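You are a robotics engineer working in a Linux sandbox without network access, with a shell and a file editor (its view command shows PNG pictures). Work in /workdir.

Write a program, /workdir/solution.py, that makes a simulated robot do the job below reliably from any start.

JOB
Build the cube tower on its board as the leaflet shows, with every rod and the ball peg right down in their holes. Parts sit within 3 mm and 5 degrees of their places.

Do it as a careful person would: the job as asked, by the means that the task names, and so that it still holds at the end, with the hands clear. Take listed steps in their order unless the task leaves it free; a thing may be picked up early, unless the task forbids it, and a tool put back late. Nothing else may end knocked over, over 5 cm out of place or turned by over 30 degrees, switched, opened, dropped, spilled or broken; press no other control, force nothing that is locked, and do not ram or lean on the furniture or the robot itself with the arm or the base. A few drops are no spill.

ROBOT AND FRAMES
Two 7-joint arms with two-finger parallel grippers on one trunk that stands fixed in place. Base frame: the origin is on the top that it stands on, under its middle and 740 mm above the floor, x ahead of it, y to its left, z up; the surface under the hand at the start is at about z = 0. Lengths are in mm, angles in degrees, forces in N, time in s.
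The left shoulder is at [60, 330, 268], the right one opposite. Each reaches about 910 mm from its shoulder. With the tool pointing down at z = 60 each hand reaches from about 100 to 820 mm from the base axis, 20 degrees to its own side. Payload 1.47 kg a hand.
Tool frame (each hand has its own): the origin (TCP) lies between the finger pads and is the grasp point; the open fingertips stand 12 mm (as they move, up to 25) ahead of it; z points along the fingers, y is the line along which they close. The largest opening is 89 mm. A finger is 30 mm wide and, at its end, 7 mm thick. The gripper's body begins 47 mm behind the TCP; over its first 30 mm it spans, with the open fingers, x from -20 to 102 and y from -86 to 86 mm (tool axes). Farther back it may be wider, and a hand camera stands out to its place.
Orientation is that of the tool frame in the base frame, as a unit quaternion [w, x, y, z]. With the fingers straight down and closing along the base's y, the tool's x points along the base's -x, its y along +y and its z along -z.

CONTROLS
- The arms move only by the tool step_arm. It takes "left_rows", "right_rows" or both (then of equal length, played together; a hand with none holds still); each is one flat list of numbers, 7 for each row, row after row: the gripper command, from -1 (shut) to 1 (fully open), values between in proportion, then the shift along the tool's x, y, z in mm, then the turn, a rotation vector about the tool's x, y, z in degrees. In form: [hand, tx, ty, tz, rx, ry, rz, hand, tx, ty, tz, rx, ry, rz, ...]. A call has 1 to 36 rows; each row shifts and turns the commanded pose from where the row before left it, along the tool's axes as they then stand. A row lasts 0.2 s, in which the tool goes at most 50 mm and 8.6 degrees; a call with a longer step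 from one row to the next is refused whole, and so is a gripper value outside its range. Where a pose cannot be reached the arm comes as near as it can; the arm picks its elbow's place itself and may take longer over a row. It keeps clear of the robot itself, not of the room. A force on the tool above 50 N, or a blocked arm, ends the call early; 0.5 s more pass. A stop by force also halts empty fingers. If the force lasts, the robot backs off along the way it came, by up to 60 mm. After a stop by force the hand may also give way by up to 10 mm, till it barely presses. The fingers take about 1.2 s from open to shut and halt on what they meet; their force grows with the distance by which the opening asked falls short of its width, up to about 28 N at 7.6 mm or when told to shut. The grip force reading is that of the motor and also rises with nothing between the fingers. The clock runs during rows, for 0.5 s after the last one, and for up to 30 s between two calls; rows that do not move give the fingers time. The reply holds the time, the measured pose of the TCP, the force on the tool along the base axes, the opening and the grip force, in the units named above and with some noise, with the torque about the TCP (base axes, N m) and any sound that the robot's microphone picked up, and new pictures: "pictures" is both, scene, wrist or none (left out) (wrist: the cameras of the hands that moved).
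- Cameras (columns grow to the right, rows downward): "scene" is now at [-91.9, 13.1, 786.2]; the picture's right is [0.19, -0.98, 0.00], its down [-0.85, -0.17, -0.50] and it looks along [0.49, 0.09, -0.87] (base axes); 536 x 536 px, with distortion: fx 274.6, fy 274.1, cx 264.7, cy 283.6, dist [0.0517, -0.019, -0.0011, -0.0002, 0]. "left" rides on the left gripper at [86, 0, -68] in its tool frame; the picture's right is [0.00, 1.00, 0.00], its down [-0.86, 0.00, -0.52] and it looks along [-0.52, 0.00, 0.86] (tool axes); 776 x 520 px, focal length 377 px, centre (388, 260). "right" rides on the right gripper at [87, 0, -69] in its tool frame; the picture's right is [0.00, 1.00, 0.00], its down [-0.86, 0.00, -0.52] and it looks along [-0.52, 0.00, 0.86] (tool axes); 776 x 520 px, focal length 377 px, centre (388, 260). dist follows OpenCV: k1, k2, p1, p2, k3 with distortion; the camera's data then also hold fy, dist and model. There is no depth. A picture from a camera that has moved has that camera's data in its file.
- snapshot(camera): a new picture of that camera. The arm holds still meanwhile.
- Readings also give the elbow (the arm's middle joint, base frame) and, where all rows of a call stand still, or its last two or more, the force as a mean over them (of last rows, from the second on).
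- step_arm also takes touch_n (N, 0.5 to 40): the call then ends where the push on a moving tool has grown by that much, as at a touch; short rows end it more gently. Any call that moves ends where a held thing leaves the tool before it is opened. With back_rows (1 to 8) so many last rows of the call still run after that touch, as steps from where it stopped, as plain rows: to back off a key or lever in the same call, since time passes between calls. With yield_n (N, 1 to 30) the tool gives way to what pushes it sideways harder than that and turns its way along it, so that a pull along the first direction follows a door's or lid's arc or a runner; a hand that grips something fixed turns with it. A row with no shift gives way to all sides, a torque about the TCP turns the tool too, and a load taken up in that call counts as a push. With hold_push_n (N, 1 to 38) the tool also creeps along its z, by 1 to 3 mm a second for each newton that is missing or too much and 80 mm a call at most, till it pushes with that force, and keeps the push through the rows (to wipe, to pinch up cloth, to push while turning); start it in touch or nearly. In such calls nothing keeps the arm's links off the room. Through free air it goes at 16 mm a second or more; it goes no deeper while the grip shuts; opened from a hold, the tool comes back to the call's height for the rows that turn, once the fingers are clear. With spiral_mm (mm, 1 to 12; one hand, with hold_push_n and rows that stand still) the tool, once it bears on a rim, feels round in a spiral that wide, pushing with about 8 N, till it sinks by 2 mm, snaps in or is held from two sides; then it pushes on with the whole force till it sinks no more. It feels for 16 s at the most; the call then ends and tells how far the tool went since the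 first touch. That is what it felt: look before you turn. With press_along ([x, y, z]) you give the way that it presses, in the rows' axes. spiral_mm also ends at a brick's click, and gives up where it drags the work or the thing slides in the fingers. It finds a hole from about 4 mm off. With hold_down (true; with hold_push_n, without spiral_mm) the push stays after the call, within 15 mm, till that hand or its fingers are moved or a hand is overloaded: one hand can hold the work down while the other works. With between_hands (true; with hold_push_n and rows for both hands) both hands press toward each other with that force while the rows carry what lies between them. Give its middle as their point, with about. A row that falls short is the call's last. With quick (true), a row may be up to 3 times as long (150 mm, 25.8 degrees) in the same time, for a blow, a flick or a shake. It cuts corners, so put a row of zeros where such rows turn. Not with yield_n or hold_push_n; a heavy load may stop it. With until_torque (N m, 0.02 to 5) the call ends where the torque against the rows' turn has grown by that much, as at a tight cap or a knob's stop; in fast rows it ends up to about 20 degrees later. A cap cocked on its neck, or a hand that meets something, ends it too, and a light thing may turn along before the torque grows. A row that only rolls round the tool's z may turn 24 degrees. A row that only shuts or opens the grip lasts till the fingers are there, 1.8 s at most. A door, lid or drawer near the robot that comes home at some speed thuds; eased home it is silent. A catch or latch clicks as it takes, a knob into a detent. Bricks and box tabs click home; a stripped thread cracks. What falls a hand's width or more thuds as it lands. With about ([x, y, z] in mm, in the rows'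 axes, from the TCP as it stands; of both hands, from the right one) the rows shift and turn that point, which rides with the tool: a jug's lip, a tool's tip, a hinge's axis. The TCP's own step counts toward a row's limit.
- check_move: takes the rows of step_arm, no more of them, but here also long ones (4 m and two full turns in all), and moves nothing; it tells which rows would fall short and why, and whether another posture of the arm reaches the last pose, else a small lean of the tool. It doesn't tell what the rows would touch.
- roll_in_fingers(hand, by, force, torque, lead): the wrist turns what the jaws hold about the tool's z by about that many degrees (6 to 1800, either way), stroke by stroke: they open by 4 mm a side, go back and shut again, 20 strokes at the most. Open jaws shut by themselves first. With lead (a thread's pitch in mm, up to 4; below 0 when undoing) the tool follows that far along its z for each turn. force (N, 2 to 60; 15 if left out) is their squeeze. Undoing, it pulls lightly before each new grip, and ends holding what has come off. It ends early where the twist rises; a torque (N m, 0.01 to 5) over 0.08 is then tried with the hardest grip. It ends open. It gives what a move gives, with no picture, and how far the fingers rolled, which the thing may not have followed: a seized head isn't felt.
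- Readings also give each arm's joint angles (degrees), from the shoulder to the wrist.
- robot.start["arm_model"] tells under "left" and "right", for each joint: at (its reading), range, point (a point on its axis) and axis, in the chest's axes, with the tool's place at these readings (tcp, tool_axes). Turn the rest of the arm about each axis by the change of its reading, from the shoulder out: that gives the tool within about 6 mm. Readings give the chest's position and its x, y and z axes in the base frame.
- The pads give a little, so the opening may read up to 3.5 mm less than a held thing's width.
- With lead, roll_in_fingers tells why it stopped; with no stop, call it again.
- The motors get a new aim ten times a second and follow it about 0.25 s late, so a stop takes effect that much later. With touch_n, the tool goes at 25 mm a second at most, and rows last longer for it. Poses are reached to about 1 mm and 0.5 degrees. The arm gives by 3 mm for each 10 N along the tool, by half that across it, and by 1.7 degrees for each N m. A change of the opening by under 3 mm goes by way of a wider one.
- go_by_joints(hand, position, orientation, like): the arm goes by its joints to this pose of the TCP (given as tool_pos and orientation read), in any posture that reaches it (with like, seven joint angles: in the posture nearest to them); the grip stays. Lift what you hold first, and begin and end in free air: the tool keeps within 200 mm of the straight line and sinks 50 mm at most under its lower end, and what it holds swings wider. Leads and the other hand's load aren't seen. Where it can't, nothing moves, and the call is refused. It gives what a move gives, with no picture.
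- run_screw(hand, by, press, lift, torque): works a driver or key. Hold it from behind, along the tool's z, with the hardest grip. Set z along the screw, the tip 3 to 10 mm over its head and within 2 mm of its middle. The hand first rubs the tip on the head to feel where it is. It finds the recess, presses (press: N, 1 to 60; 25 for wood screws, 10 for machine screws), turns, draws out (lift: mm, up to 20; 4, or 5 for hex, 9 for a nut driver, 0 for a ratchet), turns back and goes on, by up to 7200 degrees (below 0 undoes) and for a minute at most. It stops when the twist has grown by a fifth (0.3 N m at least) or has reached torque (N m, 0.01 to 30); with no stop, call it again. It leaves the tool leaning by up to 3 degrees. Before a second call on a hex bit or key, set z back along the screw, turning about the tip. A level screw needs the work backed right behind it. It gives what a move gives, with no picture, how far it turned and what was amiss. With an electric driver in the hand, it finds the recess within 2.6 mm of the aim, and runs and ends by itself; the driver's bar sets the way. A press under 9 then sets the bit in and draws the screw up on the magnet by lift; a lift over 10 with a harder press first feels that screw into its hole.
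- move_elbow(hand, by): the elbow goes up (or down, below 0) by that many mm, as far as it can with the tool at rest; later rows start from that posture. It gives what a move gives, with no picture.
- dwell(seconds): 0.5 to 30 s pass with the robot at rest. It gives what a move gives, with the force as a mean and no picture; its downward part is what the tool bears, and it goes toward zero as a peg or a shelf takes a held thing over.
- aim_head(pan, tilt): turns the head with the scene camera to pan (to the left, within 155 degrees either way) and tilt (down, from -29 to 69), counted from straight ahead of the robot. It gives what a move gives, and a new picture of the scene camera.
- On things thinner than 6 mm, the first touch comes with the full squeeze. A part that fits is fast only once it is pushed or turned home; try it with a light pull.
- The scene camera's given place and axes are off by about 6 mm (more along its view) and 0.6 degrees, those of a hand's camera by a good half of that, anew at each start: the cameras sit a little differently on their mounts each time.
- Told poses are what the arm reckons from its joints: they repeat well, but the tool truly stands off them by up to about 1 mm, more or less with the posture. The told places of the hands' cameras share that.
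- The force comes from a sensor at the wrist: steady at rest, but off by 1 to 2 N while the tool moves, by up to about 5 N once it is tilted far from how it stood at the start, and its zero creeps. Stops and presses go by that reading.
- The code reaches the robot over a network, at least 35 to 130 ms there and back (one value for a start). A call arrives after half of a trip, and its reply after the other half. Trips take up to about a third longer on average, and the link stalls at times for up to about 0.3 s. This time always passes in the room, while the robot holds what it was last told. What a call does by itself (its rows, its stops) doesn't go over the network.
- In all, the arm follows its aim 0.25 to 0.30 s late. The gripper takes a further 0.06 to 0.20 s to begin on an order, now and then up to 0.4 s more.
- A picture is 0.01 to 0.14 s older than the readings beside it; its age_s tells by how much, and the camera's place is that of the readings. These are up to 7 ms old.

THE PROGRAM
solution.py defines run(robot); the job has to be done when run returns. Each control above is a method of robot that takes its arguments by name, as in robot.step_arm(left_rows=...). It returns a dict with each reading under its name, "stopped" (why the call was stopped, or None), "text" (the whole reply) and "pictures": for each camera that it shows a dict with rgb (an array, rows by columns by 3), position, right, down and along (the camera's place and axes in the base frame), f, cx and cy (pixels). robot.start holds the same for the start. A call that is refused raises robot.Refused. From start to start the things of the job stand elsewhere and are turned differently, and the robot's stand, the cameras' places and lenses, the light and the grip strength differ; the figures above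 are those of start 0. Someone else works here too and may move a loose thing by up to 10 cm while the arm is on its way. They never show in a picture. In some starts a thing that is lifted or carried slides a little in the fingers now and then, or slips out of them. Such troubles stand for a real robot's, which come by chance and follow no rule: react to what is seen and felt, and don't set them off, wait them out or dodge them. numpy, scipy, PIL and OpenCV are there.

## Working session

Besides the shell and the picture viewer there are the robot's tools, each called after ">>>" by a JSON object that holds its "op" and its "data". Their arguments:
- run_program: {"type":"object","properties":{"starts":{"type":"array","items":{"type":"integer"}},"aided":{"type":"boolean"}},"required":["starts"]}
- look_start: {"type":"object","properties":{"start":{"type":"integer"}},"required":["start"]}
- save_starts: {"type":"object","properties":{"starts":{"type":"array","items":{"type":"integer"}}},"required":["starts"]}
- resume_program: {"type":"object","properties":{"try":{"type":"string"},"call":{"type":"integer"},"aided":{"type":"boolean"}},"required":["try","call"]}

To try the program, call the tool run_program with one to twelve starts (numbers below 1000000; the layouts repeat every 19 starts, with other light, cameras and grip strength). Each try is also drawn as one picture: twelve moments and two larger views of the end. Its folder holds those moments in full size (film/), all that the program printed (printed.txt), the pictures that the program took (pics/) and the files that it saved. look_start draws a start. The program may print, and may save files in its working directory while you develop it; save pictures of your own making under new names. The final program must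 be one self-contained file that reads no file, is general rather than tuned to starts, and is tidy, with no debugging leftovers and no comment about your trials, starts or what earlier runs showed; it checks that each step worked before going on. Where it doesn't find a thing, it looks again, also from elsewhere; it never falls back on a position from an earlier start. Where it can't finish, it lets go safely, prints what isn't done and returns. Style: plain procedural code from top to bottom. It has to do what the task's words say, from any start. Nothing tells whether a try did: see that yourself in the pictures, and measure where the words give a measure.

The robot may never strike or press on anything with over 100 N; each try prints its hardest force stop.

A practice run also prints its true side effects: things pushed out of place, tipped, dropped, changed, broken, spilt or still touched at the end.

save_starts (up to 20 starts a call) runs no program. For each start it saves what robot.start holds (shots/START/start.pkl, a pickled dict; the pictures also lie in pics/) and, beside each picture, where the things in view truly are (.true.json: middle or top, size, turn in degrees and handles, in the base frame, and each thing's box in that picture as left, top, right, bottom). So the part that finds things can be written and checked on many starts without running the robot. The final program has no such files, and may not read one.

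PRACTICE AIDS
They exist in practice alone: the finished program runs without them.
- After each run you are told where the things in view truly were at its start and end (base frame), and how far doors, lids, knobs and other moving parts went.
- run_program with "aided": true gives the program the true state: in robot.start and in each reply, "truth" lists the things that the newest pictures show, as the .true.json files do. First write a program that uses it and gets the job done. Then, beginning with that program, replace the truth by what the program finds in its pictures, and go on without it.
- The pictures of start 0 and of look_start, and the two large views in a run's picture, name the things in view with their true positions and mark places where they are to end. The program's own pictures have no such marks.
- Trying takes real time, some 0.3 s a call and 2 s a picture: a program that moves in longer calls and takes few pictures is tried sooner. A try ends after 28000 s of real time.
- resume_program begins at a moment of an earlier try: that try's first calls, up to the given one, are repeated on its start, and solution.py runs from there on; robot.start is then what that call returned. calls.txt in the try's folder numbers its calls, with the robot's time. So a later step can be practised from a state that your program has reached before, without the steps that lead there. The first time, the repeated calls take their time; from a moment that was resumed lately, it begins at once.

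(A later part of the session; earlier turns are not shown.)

>>> {"op": "run_program", "data": {"starts": [2], "aided": true}}

```text
start 2: the program ran to its end; ended at 40 s after 21 calls; force stops 0; side effects: none; picture: runs/003_start2/film.png
truly, at the start (base frame, mm): brown two-cube link middle [358.0, 188.0, 14.0], turned 106.0 degrees; brown two-cube link middle [444.0, 192.0, 14.0], turned -77.0 degrees; silver rod middle [200.0, -241.0, 32.0], turned -69.0 degrees; silver rod middle [216.0, -282.0, 32.0], turned -69.0 degrees; red three-cube link middle [358.0, -304.0, 14.0], turned -80.0 degrees; red three-cube link middle [446.0, -281.0, 14.0], turned -65.0 degrees; silver rod middle [232.0, -323.0, 32.0], turned -69.0 degrees; red three-cube link middle [448.0, -106.0, 14.0], turned -138.0 degrees; silver rod middle [257.0, -266.0, 32.0], turned -69.0 degrees; brown cube middle [376.0, 318.0, 14.0], turned 121.0 degrees; yellow ball peg middle [273.0, -307.0, 29.0], turned -69.0 degrees; leaflet middle [614.0, -80.0, 133.0], turned -90.0 degrees; tower board middle [285.0, -80.0, 10.0], turned -90.0 degrees; rod rack middle [237.0, -274.0, 10.0], turned -69.0 degrees; rod rack middle [209.0, 117.0, 10.0], turned -122.0 degrees
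truly, at the end (base frame, mm): brown two-cube link middle [358.0, 188.0, 14.0], turned 106.0 degrees; brown two-cube link middle [444.0, 192.0, 14.0], turned -77.0 degrees; silver rod middle [335.0, -30.0, 33.0], turned -122.0 degrees; silver rod middle [200.0, -241.0, 32.0], turned -69.0 degrees; silver rod middle [216.0, -282.0, 32.0], turned -69.0 degrees; red three-cube link middle [358.0, -304.0, 14.0], turned -80.0 degrees; red three-cube link middle [446.0, -281.0, 14.0], turned -65.0 degrees; silver rod middle [232.0, -323.0, 32.0], turned -69.0 degrees; silver rod middle [241.0, -225.0, 32.0], turned -69.0 degrees; red three-cube link middle [448.0, -106.0, 14.0], turned -138.0 degrees; silver rod middle [257.0, -266.0, 32.0], turned -69.0 degrees; brown cube middle [376.0, 318.0, 14.0], turned 121.0 degrees; yellow ball peg middle [273.0, -307.0, 29.0], turned -69.0 degrees; tower board middle [285.0, -80.0, 10.0], turned -90.0 degrees; rod rack middle [209.0, 117.0, 10.0], turned -122.0 degrees; leaflet middle [614.0, -80.0, 133.0], turned -90.0 degrees
 88.8
right_finger_force: 0.1
right_joint angles: [46.3, -64.3, -35.2, 144.2, -31.5, 94.3, -123.3]
right_elbow: [-86.8, -528.0, 433.8]
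left joints allow a turn about the tool's z of: [70.0, -330.0]
chest position: [-0.0, 0.1, 268.0]
chest axes: [[1.0, 0.0, 0.0], [0.0, 1.0, 0.0], [0.0, 0.0, 1.0]]
head pan, tilt: [3.8, 54.3]
stopped in row 7 (left hand): the force on the tool changed by as much as was asked; the commanded pose now lies on the row's line, as far along as the tool got
t: 37.0
left_tool_pos: [334.9, -29.6, 58.2]
left_orientation: [-0.001, -0.111, 0.994, -0.002]
left_force: [-0.1, 0.6, 1.4]
left_mean force: [-1.15, 1.89, 6.94]
left_torque: [-0.01, 0.02, 0.0]
left_opening: 9.6
left_finger_force: 24.7
left_joint angles: [44.0, 13.1, 8.5, 132.2, -3.0, 34.8, -112.4]
left_elbow: [139.0, 242.9, 542.1]
right_tool_pos: [299.9, -380.3, 279.9]
right_orientation: [0.002, 0.26, 0.966, 0.0]
right_force: [-0.1, 0.0, -0.2]
right_mean force: [-0.06, -0.03, -0.21]
right_torque: [0.0, -0.01, 0.0]
right_opening: 88.8
right_finger_force: 0.1
right_joint angles: [46.3, -64.3, -35.2, 144.2, -31.5, 94.3, -123.3]
right_elbow: [-86.8, -528.0, 433.8]
left joints allow a turn about the tool's z of: [70.0, -330.0]
the left tool went since the first touch: [-0.3, 1.0, -8.7]
chest position: [-0.0, 0.1, 268.0]
chest axes: [[1.0, 0.0, 0.0], [0.0, 1.0, 0.0], [0.0, 0.0, 1.0]]
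head pan, tilt: [3.8, 54.3]
stopped in row 5 (left hand): it sank and bears again, or is held from two sides; the commanded pose is now the measured one
open left t 38.4 err [ 0.  -0.1  0. ] [0. 0. 0.] F [-0.1, 0.4, 0.2] open 29.6 0.0 J [  44.   13.    8.  132.   -3.   35. -112.] None 2.3
up left t 39.7 err [-0.3 -0.3  0. ] [0. 0. 0.] F [-0.2, 0.5, 0.4] open 29.6 0.0 J [  43.    8.    9.  131.   -2.   41. -113.] None 2.7
brown two-cube link [358.0, 188.0, 14.0] 106.0 0
brown two-cube link [444.0, 192.0, 14.0] -77.0 0
silver rod [335.0, -30.0, 33.0] -122.0 0
silver rod [200.0, -241.0, 32.0] -69.0 0
silver rod [216.0, -282.0, 32.0] -69.0 0
red three-cube link [358.0, -304.0, 14.0] -80.0 0
red three-cube link [446.0, -281.0, 14.0] -65.0 0
silver rod [232.0, -323.0, 32.0] -69.0 0
silver rod [241.0, -225.0, 32.0] -69.0 0
red three-cube link [448.0, -106.0, 14.0] -138.0 0
silver rod [257.0, -266.0, 32.0] -69.0 0
brown cube [376.0, 318.0, 14.0] 121.0 0
yellow ball peg [273.0, -307.0, 29.0] -69.0 0
tower board [285.0, -80.0, 10.0] -90.0 0
rod rack [209.0, 117.0, 10.0] -122.0 0
leaflet [614.0, -80.0, 133.0] -90.0 0
```

```bash
cd /workdir; ls runs/003_start2 runs/003_start2/pics | head -70; grep -v '^right_\|^chest\|^head' runs/003_start2/printed.txt | grep -v '^silver\|^brown\|^red' | head -70; cat runs/003_start2/calls.txt | cut -c1-150 | head -5
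```

```text
runs/003_start2:
calls.txt
film
film.png
log.pkl
pics
printed.txt
solution.py

runs/003_start2/pics:
000_left.json
000_left.png
000_right.json
000_right.png
000_scene.json
000_scene.png
002_left.json
002_left.png
004_left.json
004_left.png
005_left.json
005_left.png
006_left.json
006_left.png
008_left.json
008_left.png
009_left.json
009_left.png
011_left.json
011_left.png
012_left.json
012_left.png
014_left.json
014_left.png
015_left.json
015_left.png
016_left.json
016_left.png
017_left.json
017_left.png
018_left.json
018_left.png
020_left.json
020_left.png
021_left.json
021_left.png
022_left.json
022_left.png
023_left.json
023_left.png
025_left.json
025_left.png
026_left.json
026_left.png
027_left.json
027_left.png
027_scene.json
027_scene.png
 right t 2.2 err [-0.3 -0.4 -0.3] [-0.06 -0.22 -0.27] F [-0.1, 0.2, 0.0] open 88.8 0.1 J [  46.  -64.  -35.  144.  -32.   94. -123.] None 2.0
cal0 left t 5.3 err [-0.5 -0.2  0. ] [0.   0.   0.11] F [-0.1, -0.1, 0.6] open 88.8 0.2 J [  54.    0.   11.  127.   -0.   53. -114.] None 3.9
cal1 left t 7.4 err [ 0.7  0.2 -0.7] [ 0.    0.   -0.23] F [0.3, 0.0, 0.4] open 88.8 0.0 J [ 53.   7.   9. 126.  -2.  47. -73.] None 3.1
cal2 left t 9.4 err [-0.4  0.   0.5] [-0.08 -0.24  0.16] F [0.6, 0.2, 0.3] open 88.8 0.1 J [ 56.  10.   8. 115.  -2.  55. -25.] None 2.7
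cal3 left t 11.5 err [0.36 0.14 0.4 ] [ 0.09  0.21 -0.03] F [0.1, 0.2, -0.1] open 88.8 0.1 J [ 57.  11.   3. 122.  -1.  47.  16.] None 2.8
cal4 left t 13.6 err [-0.1 -0.2  0.2] [-0.11  0.    0.11] F [0.4, 0.1, -0.3] open 88.8 0.0 J [ 58.   7.  -0. 118.   0.  54.  57.] None 2.8
cal5 left t 16.9 err [-0.6  0.5 -0.8] [ 0.32 -0.   -0.08] F [0.3, -0.1, 0.0] open 88.8 0.1 J [ 58.  10.   4. 127.  -1.  43. -28.] None 3.6
cal6 left t 20.1 err [0.3 0.1 1. ] [-0.23  0.   -0.23] F [0.5, 0.0, 0.1] open 88.8 0.0 J [  47.   10.   14.  128.   -4.   42. -116.] None 4.2
yellow ball peg [273.0, -307.0, 29.0] -69.0
leaflet [614.0, -80.0, 133.0] -90.0
tower board [285.0, -80.0, 10.0] -90.0
rod rack [237.0, -274.0, 10.0] -69.0
rod rack [209.0, 117.0, 10.0] -122.0
over left t 22.0 err [-0.34 -0.13 -0.9 ] [0.11 0.01 0.21] F [0.0, 0.1, 0.2] open 29.6 0.0 J [  51.  -24.   11.  160.    6.   45. -110.] None 2.2
over2 left t 23.1 err [-0.04  0.07  0.1 ] [0.34 0.04 0.21] F [0.5, 0.1, 0.0] open 29.6 0.1 J [  50.  -19.   12.  162.    6.   38. -110.] None 1.9
at left t 24.1 err [ 0.36 -0.53  0.6 ] [-0.24  0.09 -0.26] F [-0.2, 0.0, 0.3] open 29.6 0.0 J [  50.  -13.   12.  163.    6.   29. -110.] None 1.7
shut left t 25.2 err [ 0.26 -0.33 -0.8 ] [-0.35  0.07  0.21] F [0.2, 0.1, 0.4] open 10.0 24.8 J [  50.  -13.   12.  163.    6.   29. -110.] None 1.8
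t: 25.2
left_tool_pos: [204.6, 67.7, 57.2]
left_orientation: [-0.001, -0.115, 0.993, -0.003]
left_force: [0.2, 0.1, 0.4]
left_torque: [-0.02, 0.03, 0.0]
left_opening: 10.0
left_finger_force: 24.8
left_joint angles: [50.0, -12.7, 12.3, 163.3, 5.8, 29.0, -109.9]
left_elbow: [41.9, 334.2, 564.9]
left joints allow a turn about the tool's z of: [70.0, -330.0]
lift left t 26.9 err [-0.14  0.07  0.8 ] [ 0.11  0.01 -0.26] F [0.4, 0.6, -0.1] open 10.0 9.6 J [  50.  -17.   12.  162.    6.   34. -110.] None 2.9
lift left t 27.9 err [-0.84 -0.03 -0.2 ] [ 0.28 -0.43  0.21] F [0.2, -0.2, 0.2] open 9.6 24.7 J [  51.  -23.   12.  160.    6.   42. -110.] None 2.3
carry left t 29.8 err [ 0.8  0.5 -0.1] [-0.23 -0.03  0.1 ] F [0.1, 0.2, -0.1] open 9.6 24.9 J [  44.    6.    8.  130.   -1.   43. -113.] None 3.4
low left t 30.9 err [-0.7 -0.2  0. ] [ 0.07  0.35 -0.26] F [0.1, 0.2, 0.2] open 9.6 25.0 J [  44.   11.    8.  131.   -2.   38. -113.] None 2.0
low left t 32.0 err [-0.3 -0.3  0.3] [ 0.14 -0.21  0.21] F [0.3, 0.3, 0.1] open 9.6 24.9 J [  45.   11.    8.  132.   -3.   38. -112.] None 2.2
in left t 34.0 err [ 0.  -0.6 12.3] [ 0.01 -0.11  0.1 ] F [-0.1, 0.6, 0.3] open 9.6 25.1 J [  44.   12.    8.  132.   -3.   36. -112.] stopped in row 7 (left hand): the force on the tool changed by as much as was asked; the commanded pose now lies on the row's line, as far along as the tool got 3.4
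t: 34.0
left_tool_pos: [335.0, -30.6, 67.3]
left_orientation: [0.001, -0.114, 0.993, 0.0]
left_force: [-0.1, 0.6, 0.3]
left_torque: [-0.03, -0.01, 0.01]
left_opening: 9.6
left_finger_force: 25.1
left_joint angles: [44.5, 12.0, 8.2, 131.8, -3.1, 36.3, -111.9]
left_elbow: [134.9, 246.0, 544.1]
left joints allow a turn about the tool's z of: [70.0, -330.0]
stopped in row 7 (left hand): the force on the tool changed by as much as was asked; the commanded pose now lies on the row's line, as far along as the tool got
t: 37.0
left_tool_pos: [334.9, -29.6, 58.2]
left_orientation: [-0.001, -0.111, 0.994, -0.002]
left_force: [-0.1, 0.6, 1.4]
left_mean force: [-1.15, 1.89, 6.94]
left_torque: [-0.01, 0.02, 0.0]
left_opening: 9.6
left_finger_force: 24.7
left_joint angles: [44.0, 13.1, 8.5, 132.2, -3.0, 34.8, -112.4]
left_elbow: [139.0, 242.9, 542.1]
left joints allow a turn about the tool's z of: [70.0, -330.0]
the left tool went since the first touch: [-0.3, 1.0, -8.7]
stopped in row 5 (left hand): it sank and bears again, or is held from two sides; the commanded pose is now the measured one
open left t 38.4 err [ 0.  -0.1  0. ] [0. 0. 0.] F [-0.1, 0.4, 0.2] open 29.6 0.0 J [  44.   13.    8.  132.   -3.   35. -112.] None 2.3
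up left t 39.7 err [-0.3 -0.3  0. ] [0. 0. 0.] F [-0.2, 0.5, 0.4] open 29.6 0.0 J [  43.    8.    9.  131.   -2.   41. -113.] None 2.7
yellow ball peg [273.0, -307.0, 29.0] -69.0 0
tower board [285.0, -80.0, 10.0] -90.0 0
rod rack [209.0, 117.0, 10.0] -122.0 0
leaflet [614.0, -80.0, 133.0] -90.0 0
1 2.2 s step_arm
2 5.3 s step_arm
3 7.4 s step_arm
4 9.4 s step_arm
5 11.5 s step_arm
```

View /workdir/runs/003_start2/film.png

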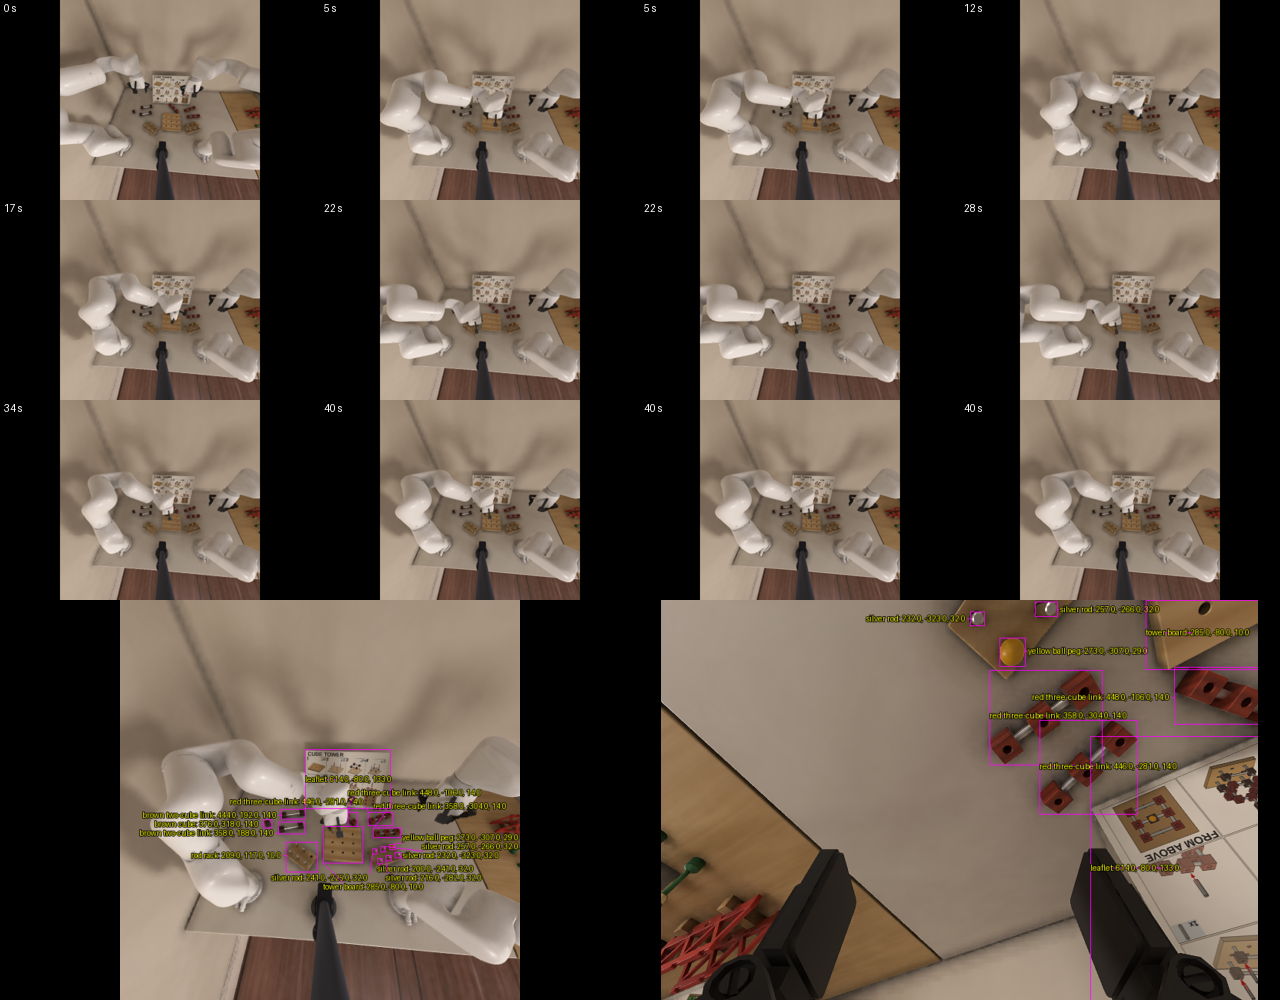

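```bash
cd /workdir; cat > dev/mont.py <<'E'
import sys
from PIL import Image, ImageDraw
def mont(files,out,cols=3,scale=0.85,crop=None,rot=False):
    ims=[Image.open(f).convert('RGB') if isinstance(f,str) else Image.fromarray(f) for f in files]
    if crop: ims=[i.crop(crop) for i in ims]
    if rot: ims=[i.rotate(180) for i in ims]
    w=int(max(i.width for i in ims)*scale);h=int(max(i.height for i in ims)*scale)
    W=Image.new('RGB',(cols*w,((len(ims)+cols-1)//cols)*h))
    for k,i in enumerate(ims):
        i=i.resize((int(i.width*scale),int(i.height*scale)),Image.LANCZOS)
        ImageDraw.Draw(i).text((3,3),files[k].split('/')[-1] if isinstance(files[k],str) else str(k),fill=(0,255,0))
        W.paste(i,((k%cols)*w,(k//cols)*h))
    W.save(out)
if __name__=='__main__':
    mont(sys.argv[4:],sys.argv[1],int(sys.argv[2]),float(sys.argv[3]))
E
cd runs/003_start2/pics; python3 ../../../dev/mont.py ../../../v/a.png 3 0.85 002_left.png 005_left.png 009_left.png 012_left.png 014_left.png 015_left.png 016_left.png 018_left.png 021_left.png 025_left.png 026_left.png 027_left.png
```

```text
(no output)
```

View /workdir/v/a.png

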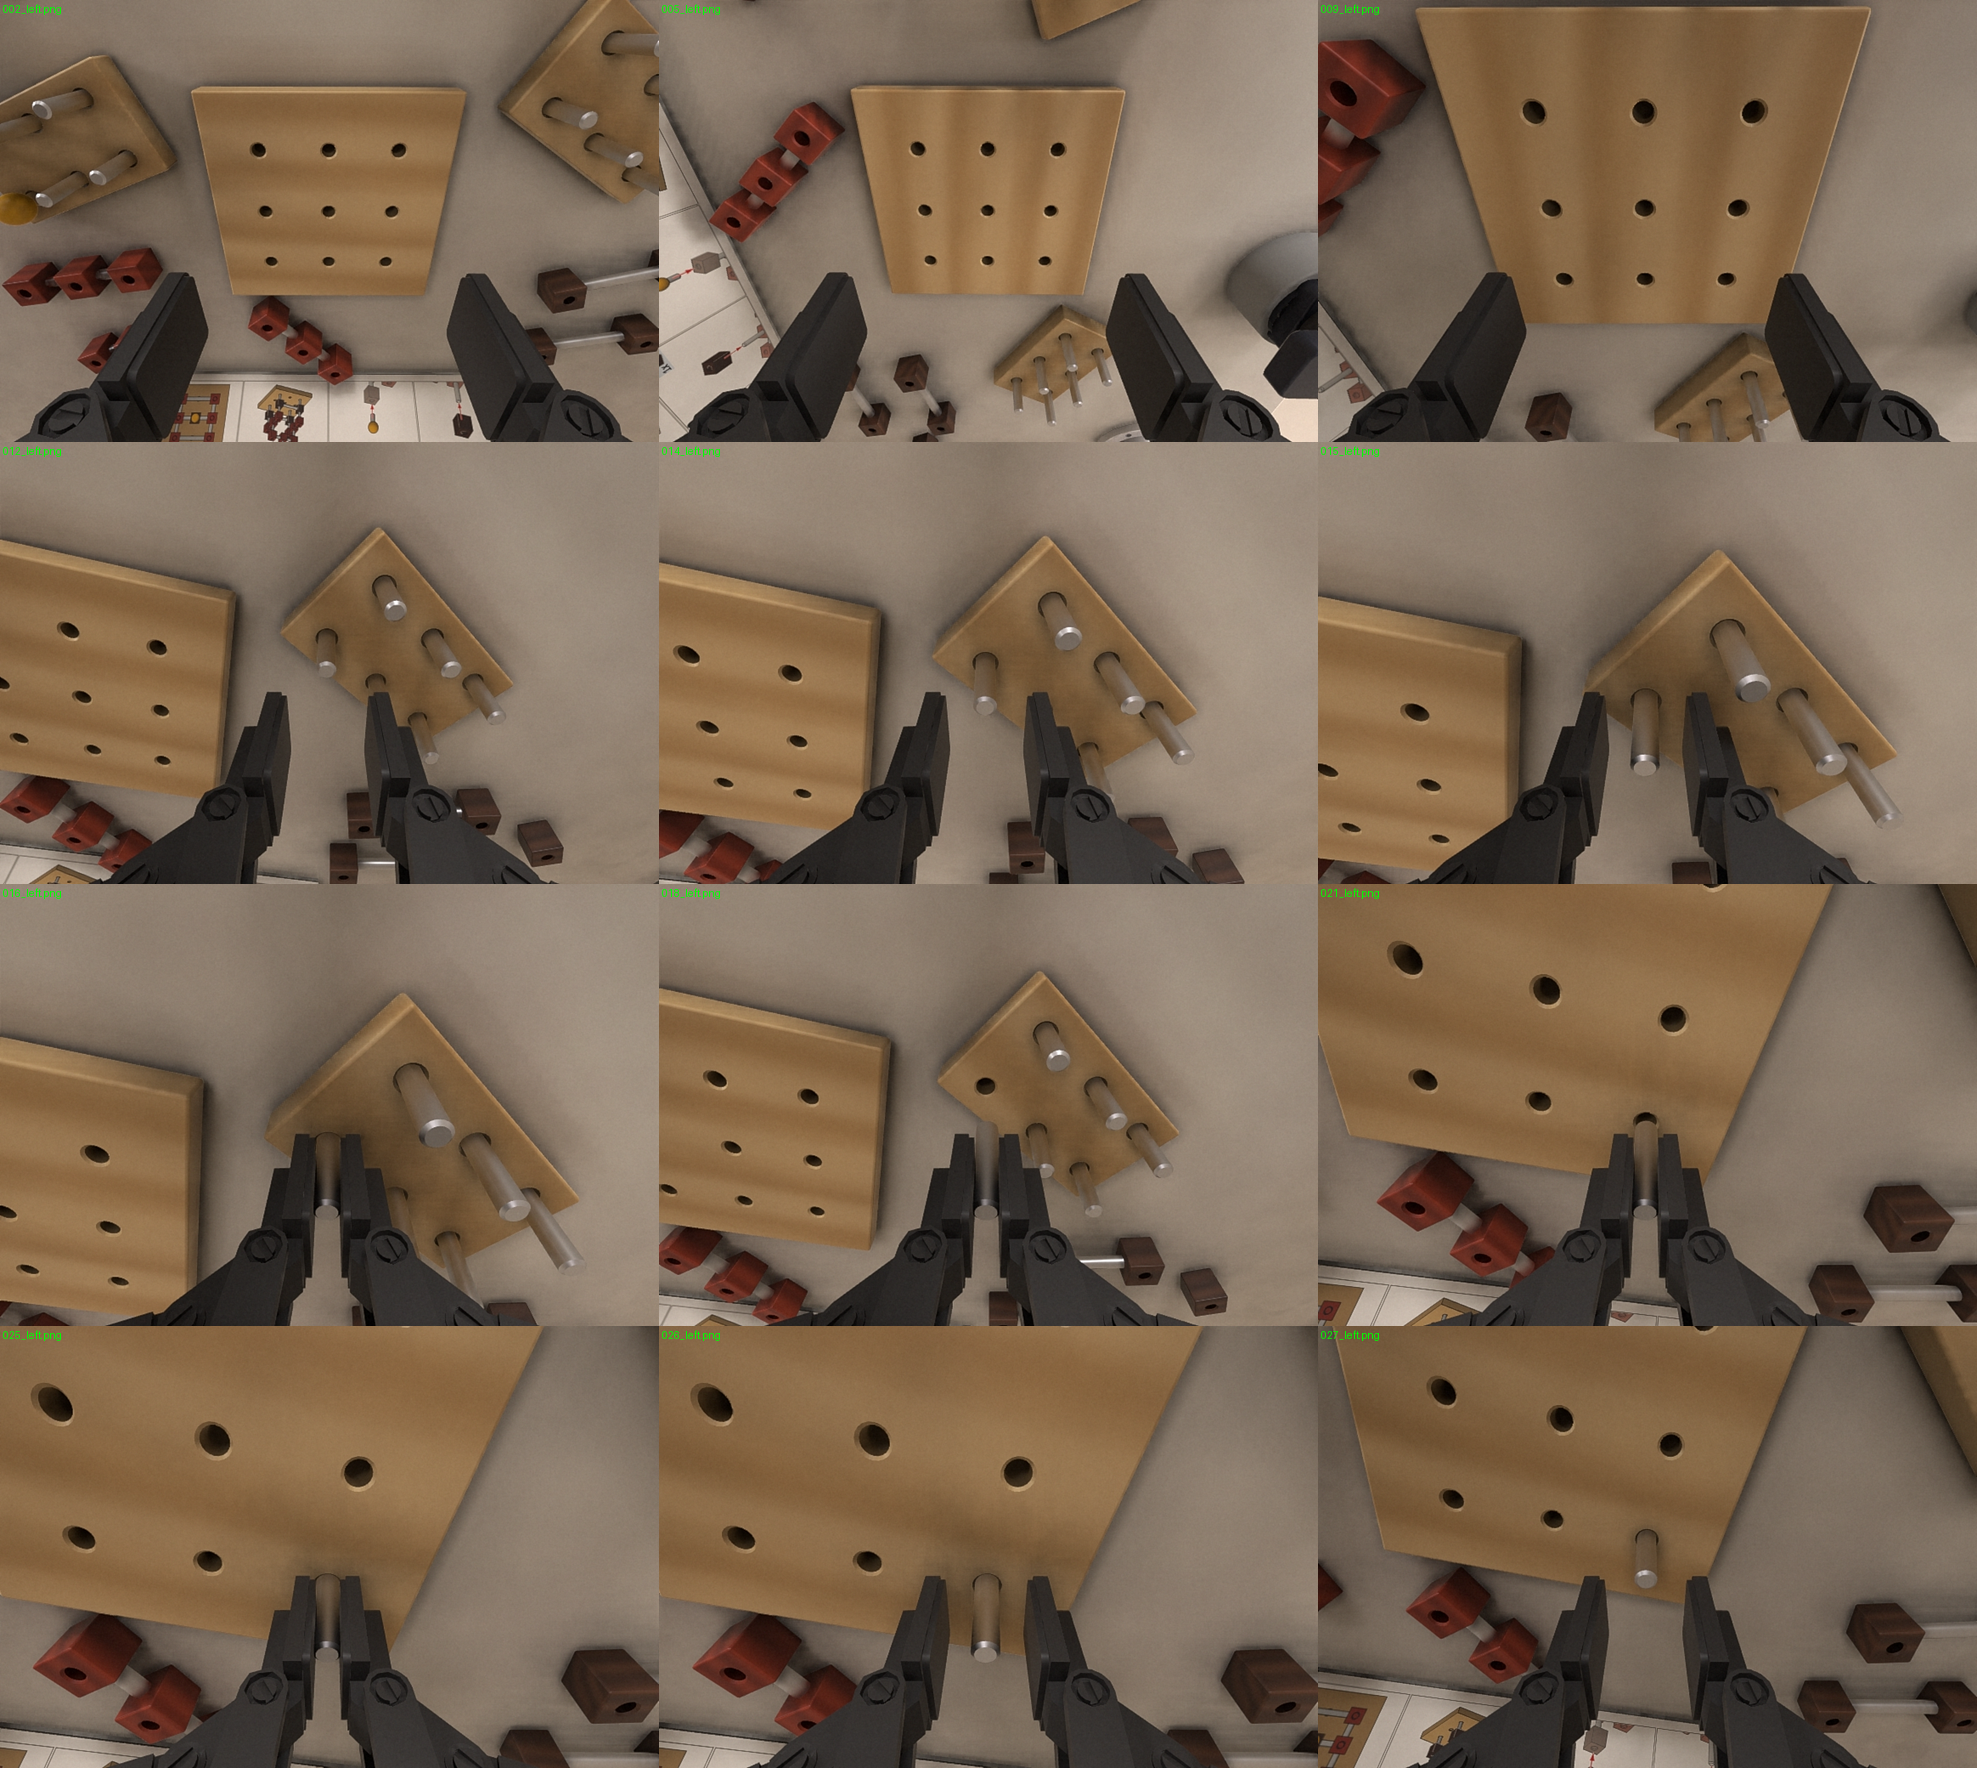

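```bash
cd /workdir; python3 -c "
from PIL import Image
P='runs/003_start2/pics/'
W=Image.new('RGB',(1800,1000))
W.paste(Image.open(P+'025_left.png').crop((380,130,470,220)).resize((500,500),Image.BICUBIC),(0,0))
W.paste(Image.open(P+'025_left.png').crop((20,40,110,130)).resize((500,500),Image.BICUBIC),(0,500))
W.paste(Image.open(P+'021_left.png').crop((346,255,426,405)).resize((533,1000),Image.BICUBIC),(500,0))
W.paste(Image.open(P+'016_left.png').crop((440,190,560,340)).resize((767,1000),Image.BICUBIC),(1033,0))
W.save('v/a.png')"
python3 -c "
import pickle
L=pickle.load(open('runs/003_start2/log.pkl','rb'))
print(L[-4][1].keys())
for t,r in L[1:]:
    print(t,r['left_tool_pos'],r['left_orientation'],r['left_joint angles'], {k:(v['position'],v['age_s']) for k,v in r['pictures'].items() if k=='left'})
print({k:v for k,v in L[-3][1].items() if k not in('pictures','text','truth')})
"
```

```text
dict_keys(['stopped', 'text', 't', 'left_tool_pos', 'left_orientation', 'left_force', 'left_torque', 'left_opening', 'left_finger_force', 'left_joint angles', 'left_elbow', 'right_tool_pos', 'right_orientation', 'right_force', 'right_torque', 'right_opening', 'right_finger_force', 'right_joint angles', 'right_elbow', "left joints allow a turn about the tool's z of", 'chest position', 'chest axes', 'head pan, tilt', 'stopped in row 7 (left hand)', 'truth', 'pictures'])
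 [415.1, 205.4, 293.0] [0.0, -0.001, 1.0, 0.0] [38.2, -20.8, -16.1, 126.1, -5.9, 74.0, -155.2] {}
cal0 [244.5, -80.2, 170.0] [0.0, -0.001, 1.0, 0.0] [54.5, 0.2, 11.3, 126.8, -0.1, 53.1, -114.1] {'left': (array([157.8, -80.7, 239. ]), 0.099)}
cal1 [285.7, -79.8, 129.3] [0.0, -0.381, 0.925, 0.0] [52.7, 7.1, 8.6, 125.8, -1.5, 47.1, -72.9] {'left': (array([ 224.2, -141.2,  198.4]), 0.108)}
cal2 [284.6, -120.0, 170.5] [-0.001, 0.708, -0.706, 0.002] [56.4, 9.7, 7.5, 115.1, -1.7, 55.2, -25.1] {'left': (array([ 284.5, -207. ,  239.6]), 0.097)}
cal3 [299.5, -94.0, 120.4] [0.0, 0.924, -0.383, -0.002] [57.2, 11.3, 3.4, 121.9, -0.7, 46.9, 16.0] {'left': (array([ 361.1, -155.6,  188.9]), 0.107)}
cal4 [324.9, -80.2, 170.2] [0.001, 1.0, 0.001, 0.0] [57.6, 7.0, -0.5, 118.5, 0.2, 54.4, 57.1] {'left': (array([411.6, -80.2, 239.1]), 0.106)}
cal5 [284.4, -79.5, 99.2] [0.002, -0.707, 0.708, 0.002] [57.8, 10.3, 3.6, 127.3, -1.1, 42.7, -28.0] {'left': (array([ 284.2, -166.6,  167.4]), 0.095)}
cal6 [285.3, -79.9, 101.0] [0.0, 0.002, 1.0, -0.002] [47.3, 10.3, 14.0, 127.5, -3.5, 42.4, -116.4] {'left': (array([198.6, -79.8, 169.8]), 0.098)}
over [204.0, 67.9, 119.1] [0.0, -0.115, 0.993, 0.001] [50.6, -24.4, 11.3, 159.7, 6.5, 44.6, -110.5] {'left': (array([119.6,  47.9, 187.9]), 0.087)}
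over2 [204.3, 68.1, 90.1] [0.0, -0.115, 0.993, 0.003] [50.3, -19.3, 11.9, 161.5, 6.2, 37.9, -110.2] {'left': (array([119.9,  47.8, 159. ]), 0.103)}
at [204.7, 67.5, 58.6] [-0.001, -0.111, 0.994, -0.002] [50.0, -12.9, 12.2, 163.2, 5.8, 29.3, -110.4] {'left': (array([120.1,  48.4, 127.5]), 0.076)}
shut [204.6, 67.7, 57.2] [-0.001, -0.115, 0.993, -0.003] [50.0, -12.7, 12.3, 163.3, 5.8, 29.0, -109.9] {'left': (array([120.3,  48. , 126.5]), 0.096)}
lift [204.2, 68.1, 75.8] [0.0, -0.111, 0.994, 0.001] [50.3, -16.6, 12.0, 162.4, 6.0, 34.1, -110.4] {'left': (array([119.5,  48.7, 144.3]), 0.091)}
lift [203.5, 68.0, 109.8] [0.004, -0.115, 0.993, 0.002] [50.6, -23.0, 11.8, 160.4, 6.0, 42.4, -109.8] {'left': (array([118.5,  47.5, 177.7]), 0.084)}
carry [335.8, -29.5, 109.9] [0.0, -0.114, 0.993, -0.002] [44.4, 6.5, 8.2, 130.4, -1.3, 43.0, -113.4] {'left': (array([251.1, -49.4, 178.7]), 0.08)}
low [334.3, -30.2, 75.0] [-0.003, -0.111, 0.994, 0.001] [44.3, 11.1, 8.4, 131.3, -2.2, 38.1, -113.1] {'left': (array([250. , -49.9, 144.4]), 0.076)}
low [334.7, -30.3, 75.3] [0.002, -0.115, 0.993, 0.001] [44.6, 10.9, 8.2, 131.5, -2.9, 37.8, -112.0] {'left': (array([250.1, -50.6, 144.1]), 0.082)}
in [335.0, -30.6, 67.3] [0.001, -0.114, 0.993, 0.0] [44.5, 12.0, 8.2, 131.8, -3.1, 36.3, -111.9] {'left': (array([250.3, -50.6, 135.7]), 0.078)}
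spiral [334.9, -29.6, 58.2] [-0.001, -0.111, 0.994, -0.002] [44.0, 13.1, 8.5, 132.2, -3.0, 34.8, -112.4] {'left': (array([250.4, -49. , 127.4]), 0.107)}
open [334.9, -29.7, 58.2] [-0.001, -0.111, 0.994, -0.002] [44.0, 13.1, 8.5, 132.1, -3.1, 34.8, -112.4] {'left': (array([250.4, -49.1, 127.4]), 0.104)}
up [334.6, -29.9, 98.2] [-0.001, -0.111, 0.994, -0.002] [43.3, 8.0, 9.4, 130.9, -1.7, 41.1, -113.4] {'left': (array([250.2, -49.1, 167.1]), 0.101)}
{'stopped': 'stopped in row 5 (left hand): it sank and bears again, or is held from two sides; the commanded pose is now the measured one', 't': 37.0, 'left_tool_pos': [334.9, -29.6, 58.2], 'left_orientation': [-0.001, -0.111, 0.994, -0.002], 'left_force': [-0.1, 0.6, 1.4], 'left_mean force': [-1.15, 1.89, 6.94], 'left_torque': [-0.01, 0.02, 0.0], 'left_opening': 9.6, 'left_finger_force': 24.7, 'left_joint angles': [44.0, 13.1, 8.5, 132.2, -3.0, 34.8, -112.4], 'left_elbow': [139.0, 242.9, 542.1], 'right_tool_pos': [299.9, -380.3, 279.9], 'right_orientation': [0.002, 0.26, 0.966, 0.0], 'right_force': [-0.1, 0.0, -0.2], 'right_mean force': [-0.06, -0.03, -0.21], 'right_torque': [0.0, -0.01, 0.0], 'right_opening': 88.8, 'right_finger_force': 0.1, 'right_joint angles': [46.3, -64.3, -35.2, 144.2, -31.5, 94.3, -123.3], 'right_elbow': [-86.8, -528.0, 433.8], "left joints allow a turn about the tool's z of": [70.0, -330.0], 'the left tool went since the first touch': [-0.3, 1.0, -8.7], 'chest position': [-0.0, 0.1, 268.0], 'chest axes': [[1.0, 0.0, 0.0], [0.0, 1.0, 0.0], [0.0, 0.0, 1.0]], 'head pan, tilt': [3.8, 54.3], 'stopped in row 5 (left hand)': 'it sank and bears again, or is held from two sides; the commanded pose is now the measured one'}
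```

View /workdir/v/a.png

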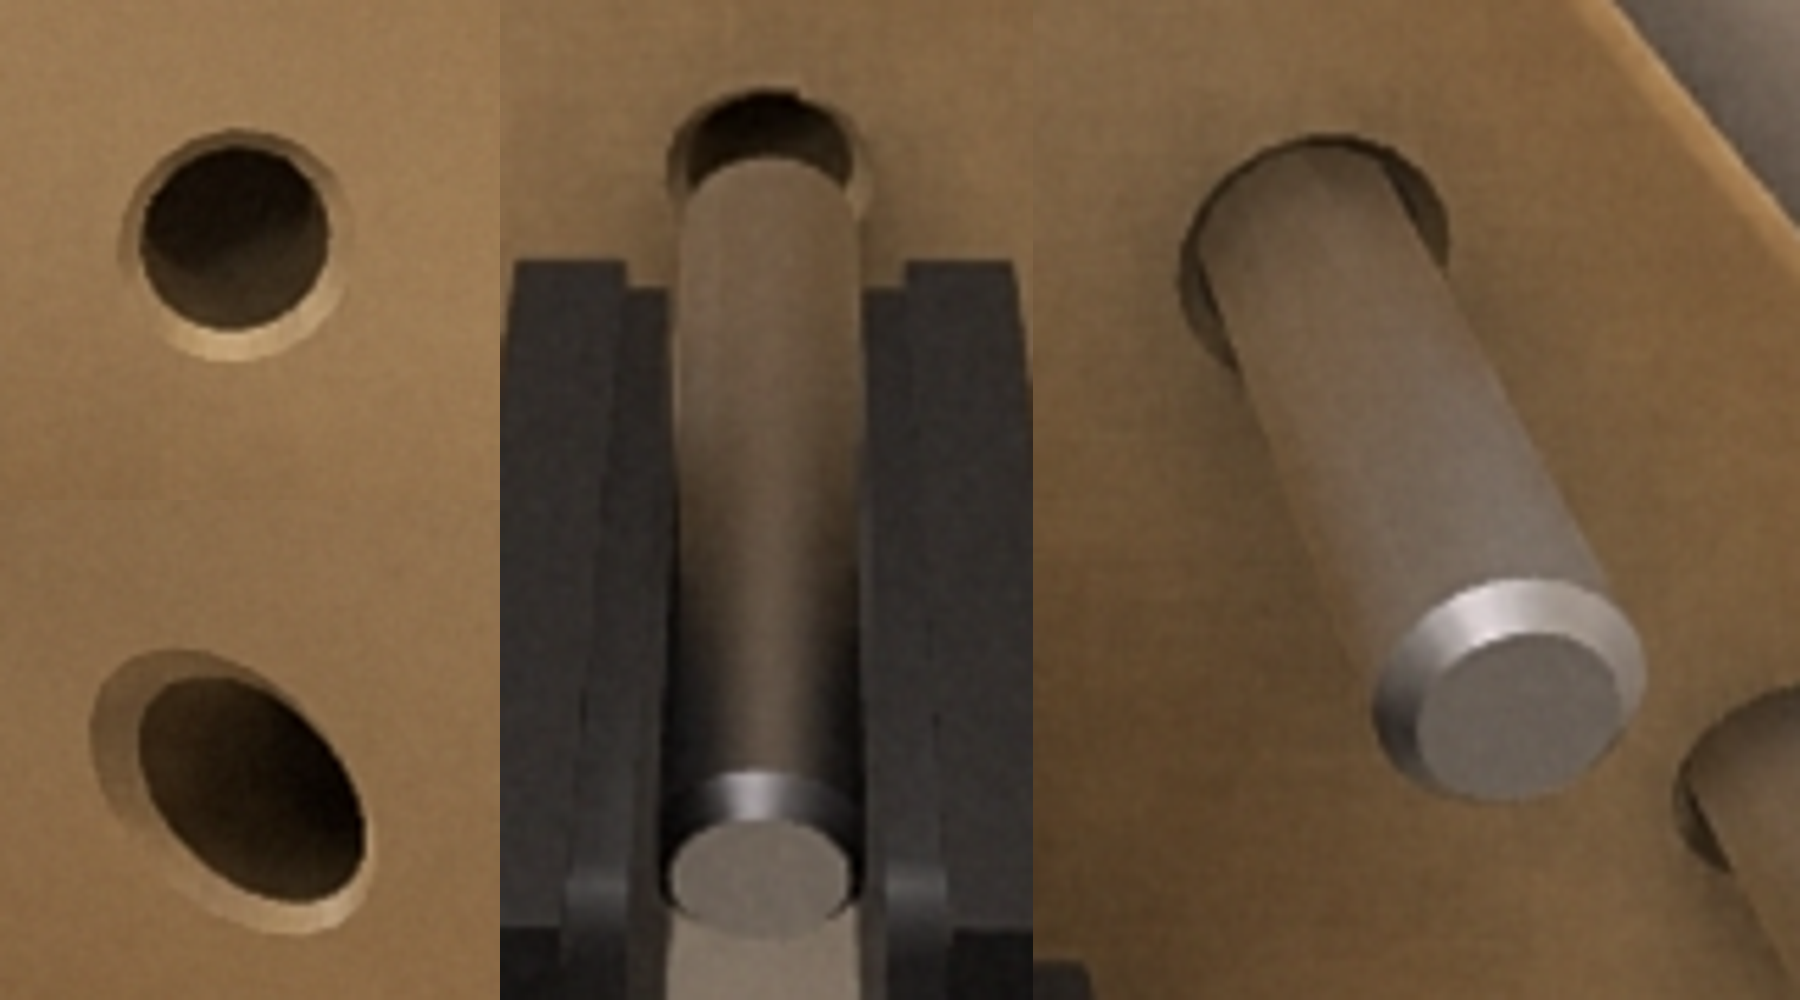

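```bash
cd /workdir; cat > dev/exp2.py <<'E'
import numpy as np, pickle, time
from scipy.spatial.transform import Rotation as Rot
S={'cmd':{}}
LOG=[]
SH={'left':np.array([60,330.]),'right':np.array([60,-330.])}
def note(r,tag=''):
    S['r']=r
    LOG.append((tag,{k:v for k,v in r.items()}))
    return r
def pose(h):
    r=S['r'];q=r[h+'_orientation']
    return np.array(r[h+'_tool_pos'],float),Rot.from_quat([q[1],q[2],q[3],q[0]]).as_matrix()
def down(psi,tilt=0):
    a=np.radians(psi);x=np.array([np.cos(a),np.sin(a),0]);z=np.array([0,0,-1.])
    return np.c_[x,np.cross(z,x),z]@Rot.from_rotvec([0,np.radians(tilt),0]).as_matrix()
def gcmd(w): return w/88.8*2-1
def azim(h,p): return np.degrees(np.arctan2(p[1]-SH[h][1],p[0]-SH[h][0]))
def pick_psi(h,p,opts):
    a=azim(h,p)
    c=[((o-a+180)%360-180) for o in opts]
    return a+min(c,key=abs)
def move(robot,h,p,psi,w,step=40,tag='',still=1,**kw):
    p0,R0,psi0=S['cmd'][h];p=np.array(p,float)
    n=int(max(1,np.ceil(np.linalg.norm(p-p0)/step),np.ceil(abs(psi-psi0)/8)))
    rows=[];Rk=R0
    for k in range(n):
        Rn=down(psi0+(psi-psi0)*(k+1)/n)
        rows.append([gcmd(w),*(Rk.T@(p-p0)/n),*np.degrees(Rot.from_matrix(Rk.T@Rn).as_rotvec())]);Rk=Rn
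    rows+=[[gcmd(w),0,0,0,0,0,0]]*still
    t=time.time()
    while rows:
        k2=kw if len(rows)<=36 else {}
        r=note(robot.step_arm(**{h+'_rows':[float(x) for q in rows[:36] for x in q]},**k2),tag);rows=rows[36:]
    p1,R1=pose(h)
    S['cmd'][h]=(p,Rk,psi)
    if r['stopped']:
        if 'measured one' in r['stopped']: S['cmd'][h]=(p1,R1,psi)
        else:
            u=(p-p0)/np.linalg.norm(p-p0);S['cmd'][h]=(p0+u*((p1-p0)@u),Rk,psi)
    print(tag,h,'t',r['t'],'p',p1,'err',np.round(p1-p,2),np.round(np.degrees(Rot.from_matrix(R1@Rk.T).as_rotvec()),2),'F',r[h+'_force'],r.get(h+'_mean force'),r[h+'_torque'],'open',r[h+'_opening'],r[h+'_finger_force'],'J',np.round(r[h+'_joint angles']).astype(int),r['stopped'],r.get('sound'),round(time.time()-t,1))
    return r
def park(robot,h):
    s=1 if h=='left' else -1
    p,R,psi=S['cmd'][h]
    move(robot,h,[p[0],p[1],320],psi,60,tag='up')
    move(robot,h,[340,s*330-40,320],-s*90,60,tag='park')
def truth(r,near):
    for t in r['truth']:
        if np.hypot(*(np.array(t['centre'][:2])-near[:2]))<20: print('   T',t['name'],t['centre'],t['yaw'],t['tilt'])
def run(robot):
    note(robot.start,'start')
    for h in SH:
        p,R=pose(h);S['cmd'][h]=(p,R,180. if h=='right' else -180.)
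        park(robot,h)
    B=np.array([285.,-80])
    def rack(c,yaw,ij):
        a=np.radians(yaw);u=np.array([np.cos(a),np.sin(a)]);v=np.array([-u[1],u[0]])
        return [np.array(c)+44*i*u+22*j*v for i,j in ij]
    L=rack([209,117.],-122,[(1,1),(1,-1),(0,1),(0,-1),(-1,1),(-1,-1)])
    Rr=rack([237,-274.],-69,[(-1,1),(-1,-1),(0,1),(0,-1),(1,-1)])
    jobs=[]
    C=[(50,50),(-50,50),(50,-50),(-50,-50)]
    for k in range(4): jobs.append(('rod','right',Rr[k],0,C[k],0,0))
    jobs+= [('brown','left',(358,188),106,(50,0),90,44),('brown','left',(444,192),-77,(-50,0),90,44)]
    for k in range(4): jobs.append(('rod','left',L[k],0,C[k],0,52))
    jobs+= [('red','right',(448,-106),-138,(0,50),0,96),('red','right',(358,-304),-80,(0,-50),0,96)]
    jobs+= [('rod','right',Rr[4],0,(0,-50),0,104),('rod','left',L[4],0,(0,50),0,104)]
    jobs+= [('red','right',(446,-281),-65,(0,0),90,148),('rod','left',L[5],0,(0,0),0,156),('cube','left',(376,318),121,(0,0),0,200),('peg','right',(273,-307),0,(0,0),0,208)]
    last=None;top=60
    for n,(kind,h,src,yaw,dst,dyaw,dz) in enumerate(jobs):
        print('=====',n,kind,h)
        if last and last!=h: park(robot,last)
        last=h
        src=np.array(src,float);dst=B+dst
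        if kind in('rod','peg'):
            ps=pick_psi(h,src,[azim(h,src)+(90 if h=='right' else -90)]);pd=pick_psi(h,dst,[ps])
        elif kind=='cube':
            ps=pick_psi(h,src,[yaw+90*k for k in range(4)]);pd=pick_psi(h,dst,[90*k for k in range(4)])
        else:
            ps=pick_psi(h,src,[yaw,yaw+180]);pd=pick_psi(h,dst,[dyaw,dyaw+180])
        if n==10: ps=pick_psi(h,src,[yaw])
        gz={'rod':54,'peg':55,'cube':29,'red':29,'brown':28}[kind];w={'rod':26,'peg':40,'cube':46,'red':46,'brown':30}[kind]
        safe=top+70
        p,_,psi=S['cmd'][h]
        move(robot,h,[*src,max(safe,p[2])],ps,w,tag='goto')
        move(robot,h,[*src,gz+70],ps,w,tag=f'{n}over',pictures='wrist')
        move(robot,h,[*src,gz],ps,w,step=20,tag=f'{n}at',pictures='wrist')
        move(robot,h,[*src,gz],ps,0,tag=f'{n}shut',pictures='wrist',still=0)
        move(robot,h,[*src,gz+16],ps,0,step=8,tag='lift')
        move(robot,h,[*src,safe],ps,0,tag='lift')
        move(robot,h,[*dst,safe],pd,0,tag='carry')
        z=gz+dz
        move(robot,h,[*dst,z+18],pd,0,tag=f'{n}low',pictures='wrist')
        r=move(robot,h,[*dst,z-4],pd,0,step=3,tag=f'{n}in',touch_n=4)
        print('   wanted z',z)
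        for f in (8,16,25):
            p,_,_=S['cmd'][h]
            r=move(robot,h,p,pd,0,tag=f'push{f}',hold_push_n=f,still=6,**({'pictures':'wrist'} if f==25 else {}))
            S['cmd'][h]=(*pose(h),pd)
            if f==8: print(r['text'].split('head pan')[1])
        p,_,_=S['cmd'][h]
        move(robot,h,p,pd,w,tag='open',still=0)
        top=max(top,dz+56 if kind=='rod' else dz+28)
        r=move(robot,h,[*dst,top+70],pd,w,tag=f'{n}done',pictures='wrist')
        truth(r,dst)
    park(robot,last)
    note(robot.snapshot(camera='scene'),'end')
    pickle.dump(LOG,open('log.pkl','wb'))
E
cp dev/exp2.py solution.py
```

```text
(no output)
```

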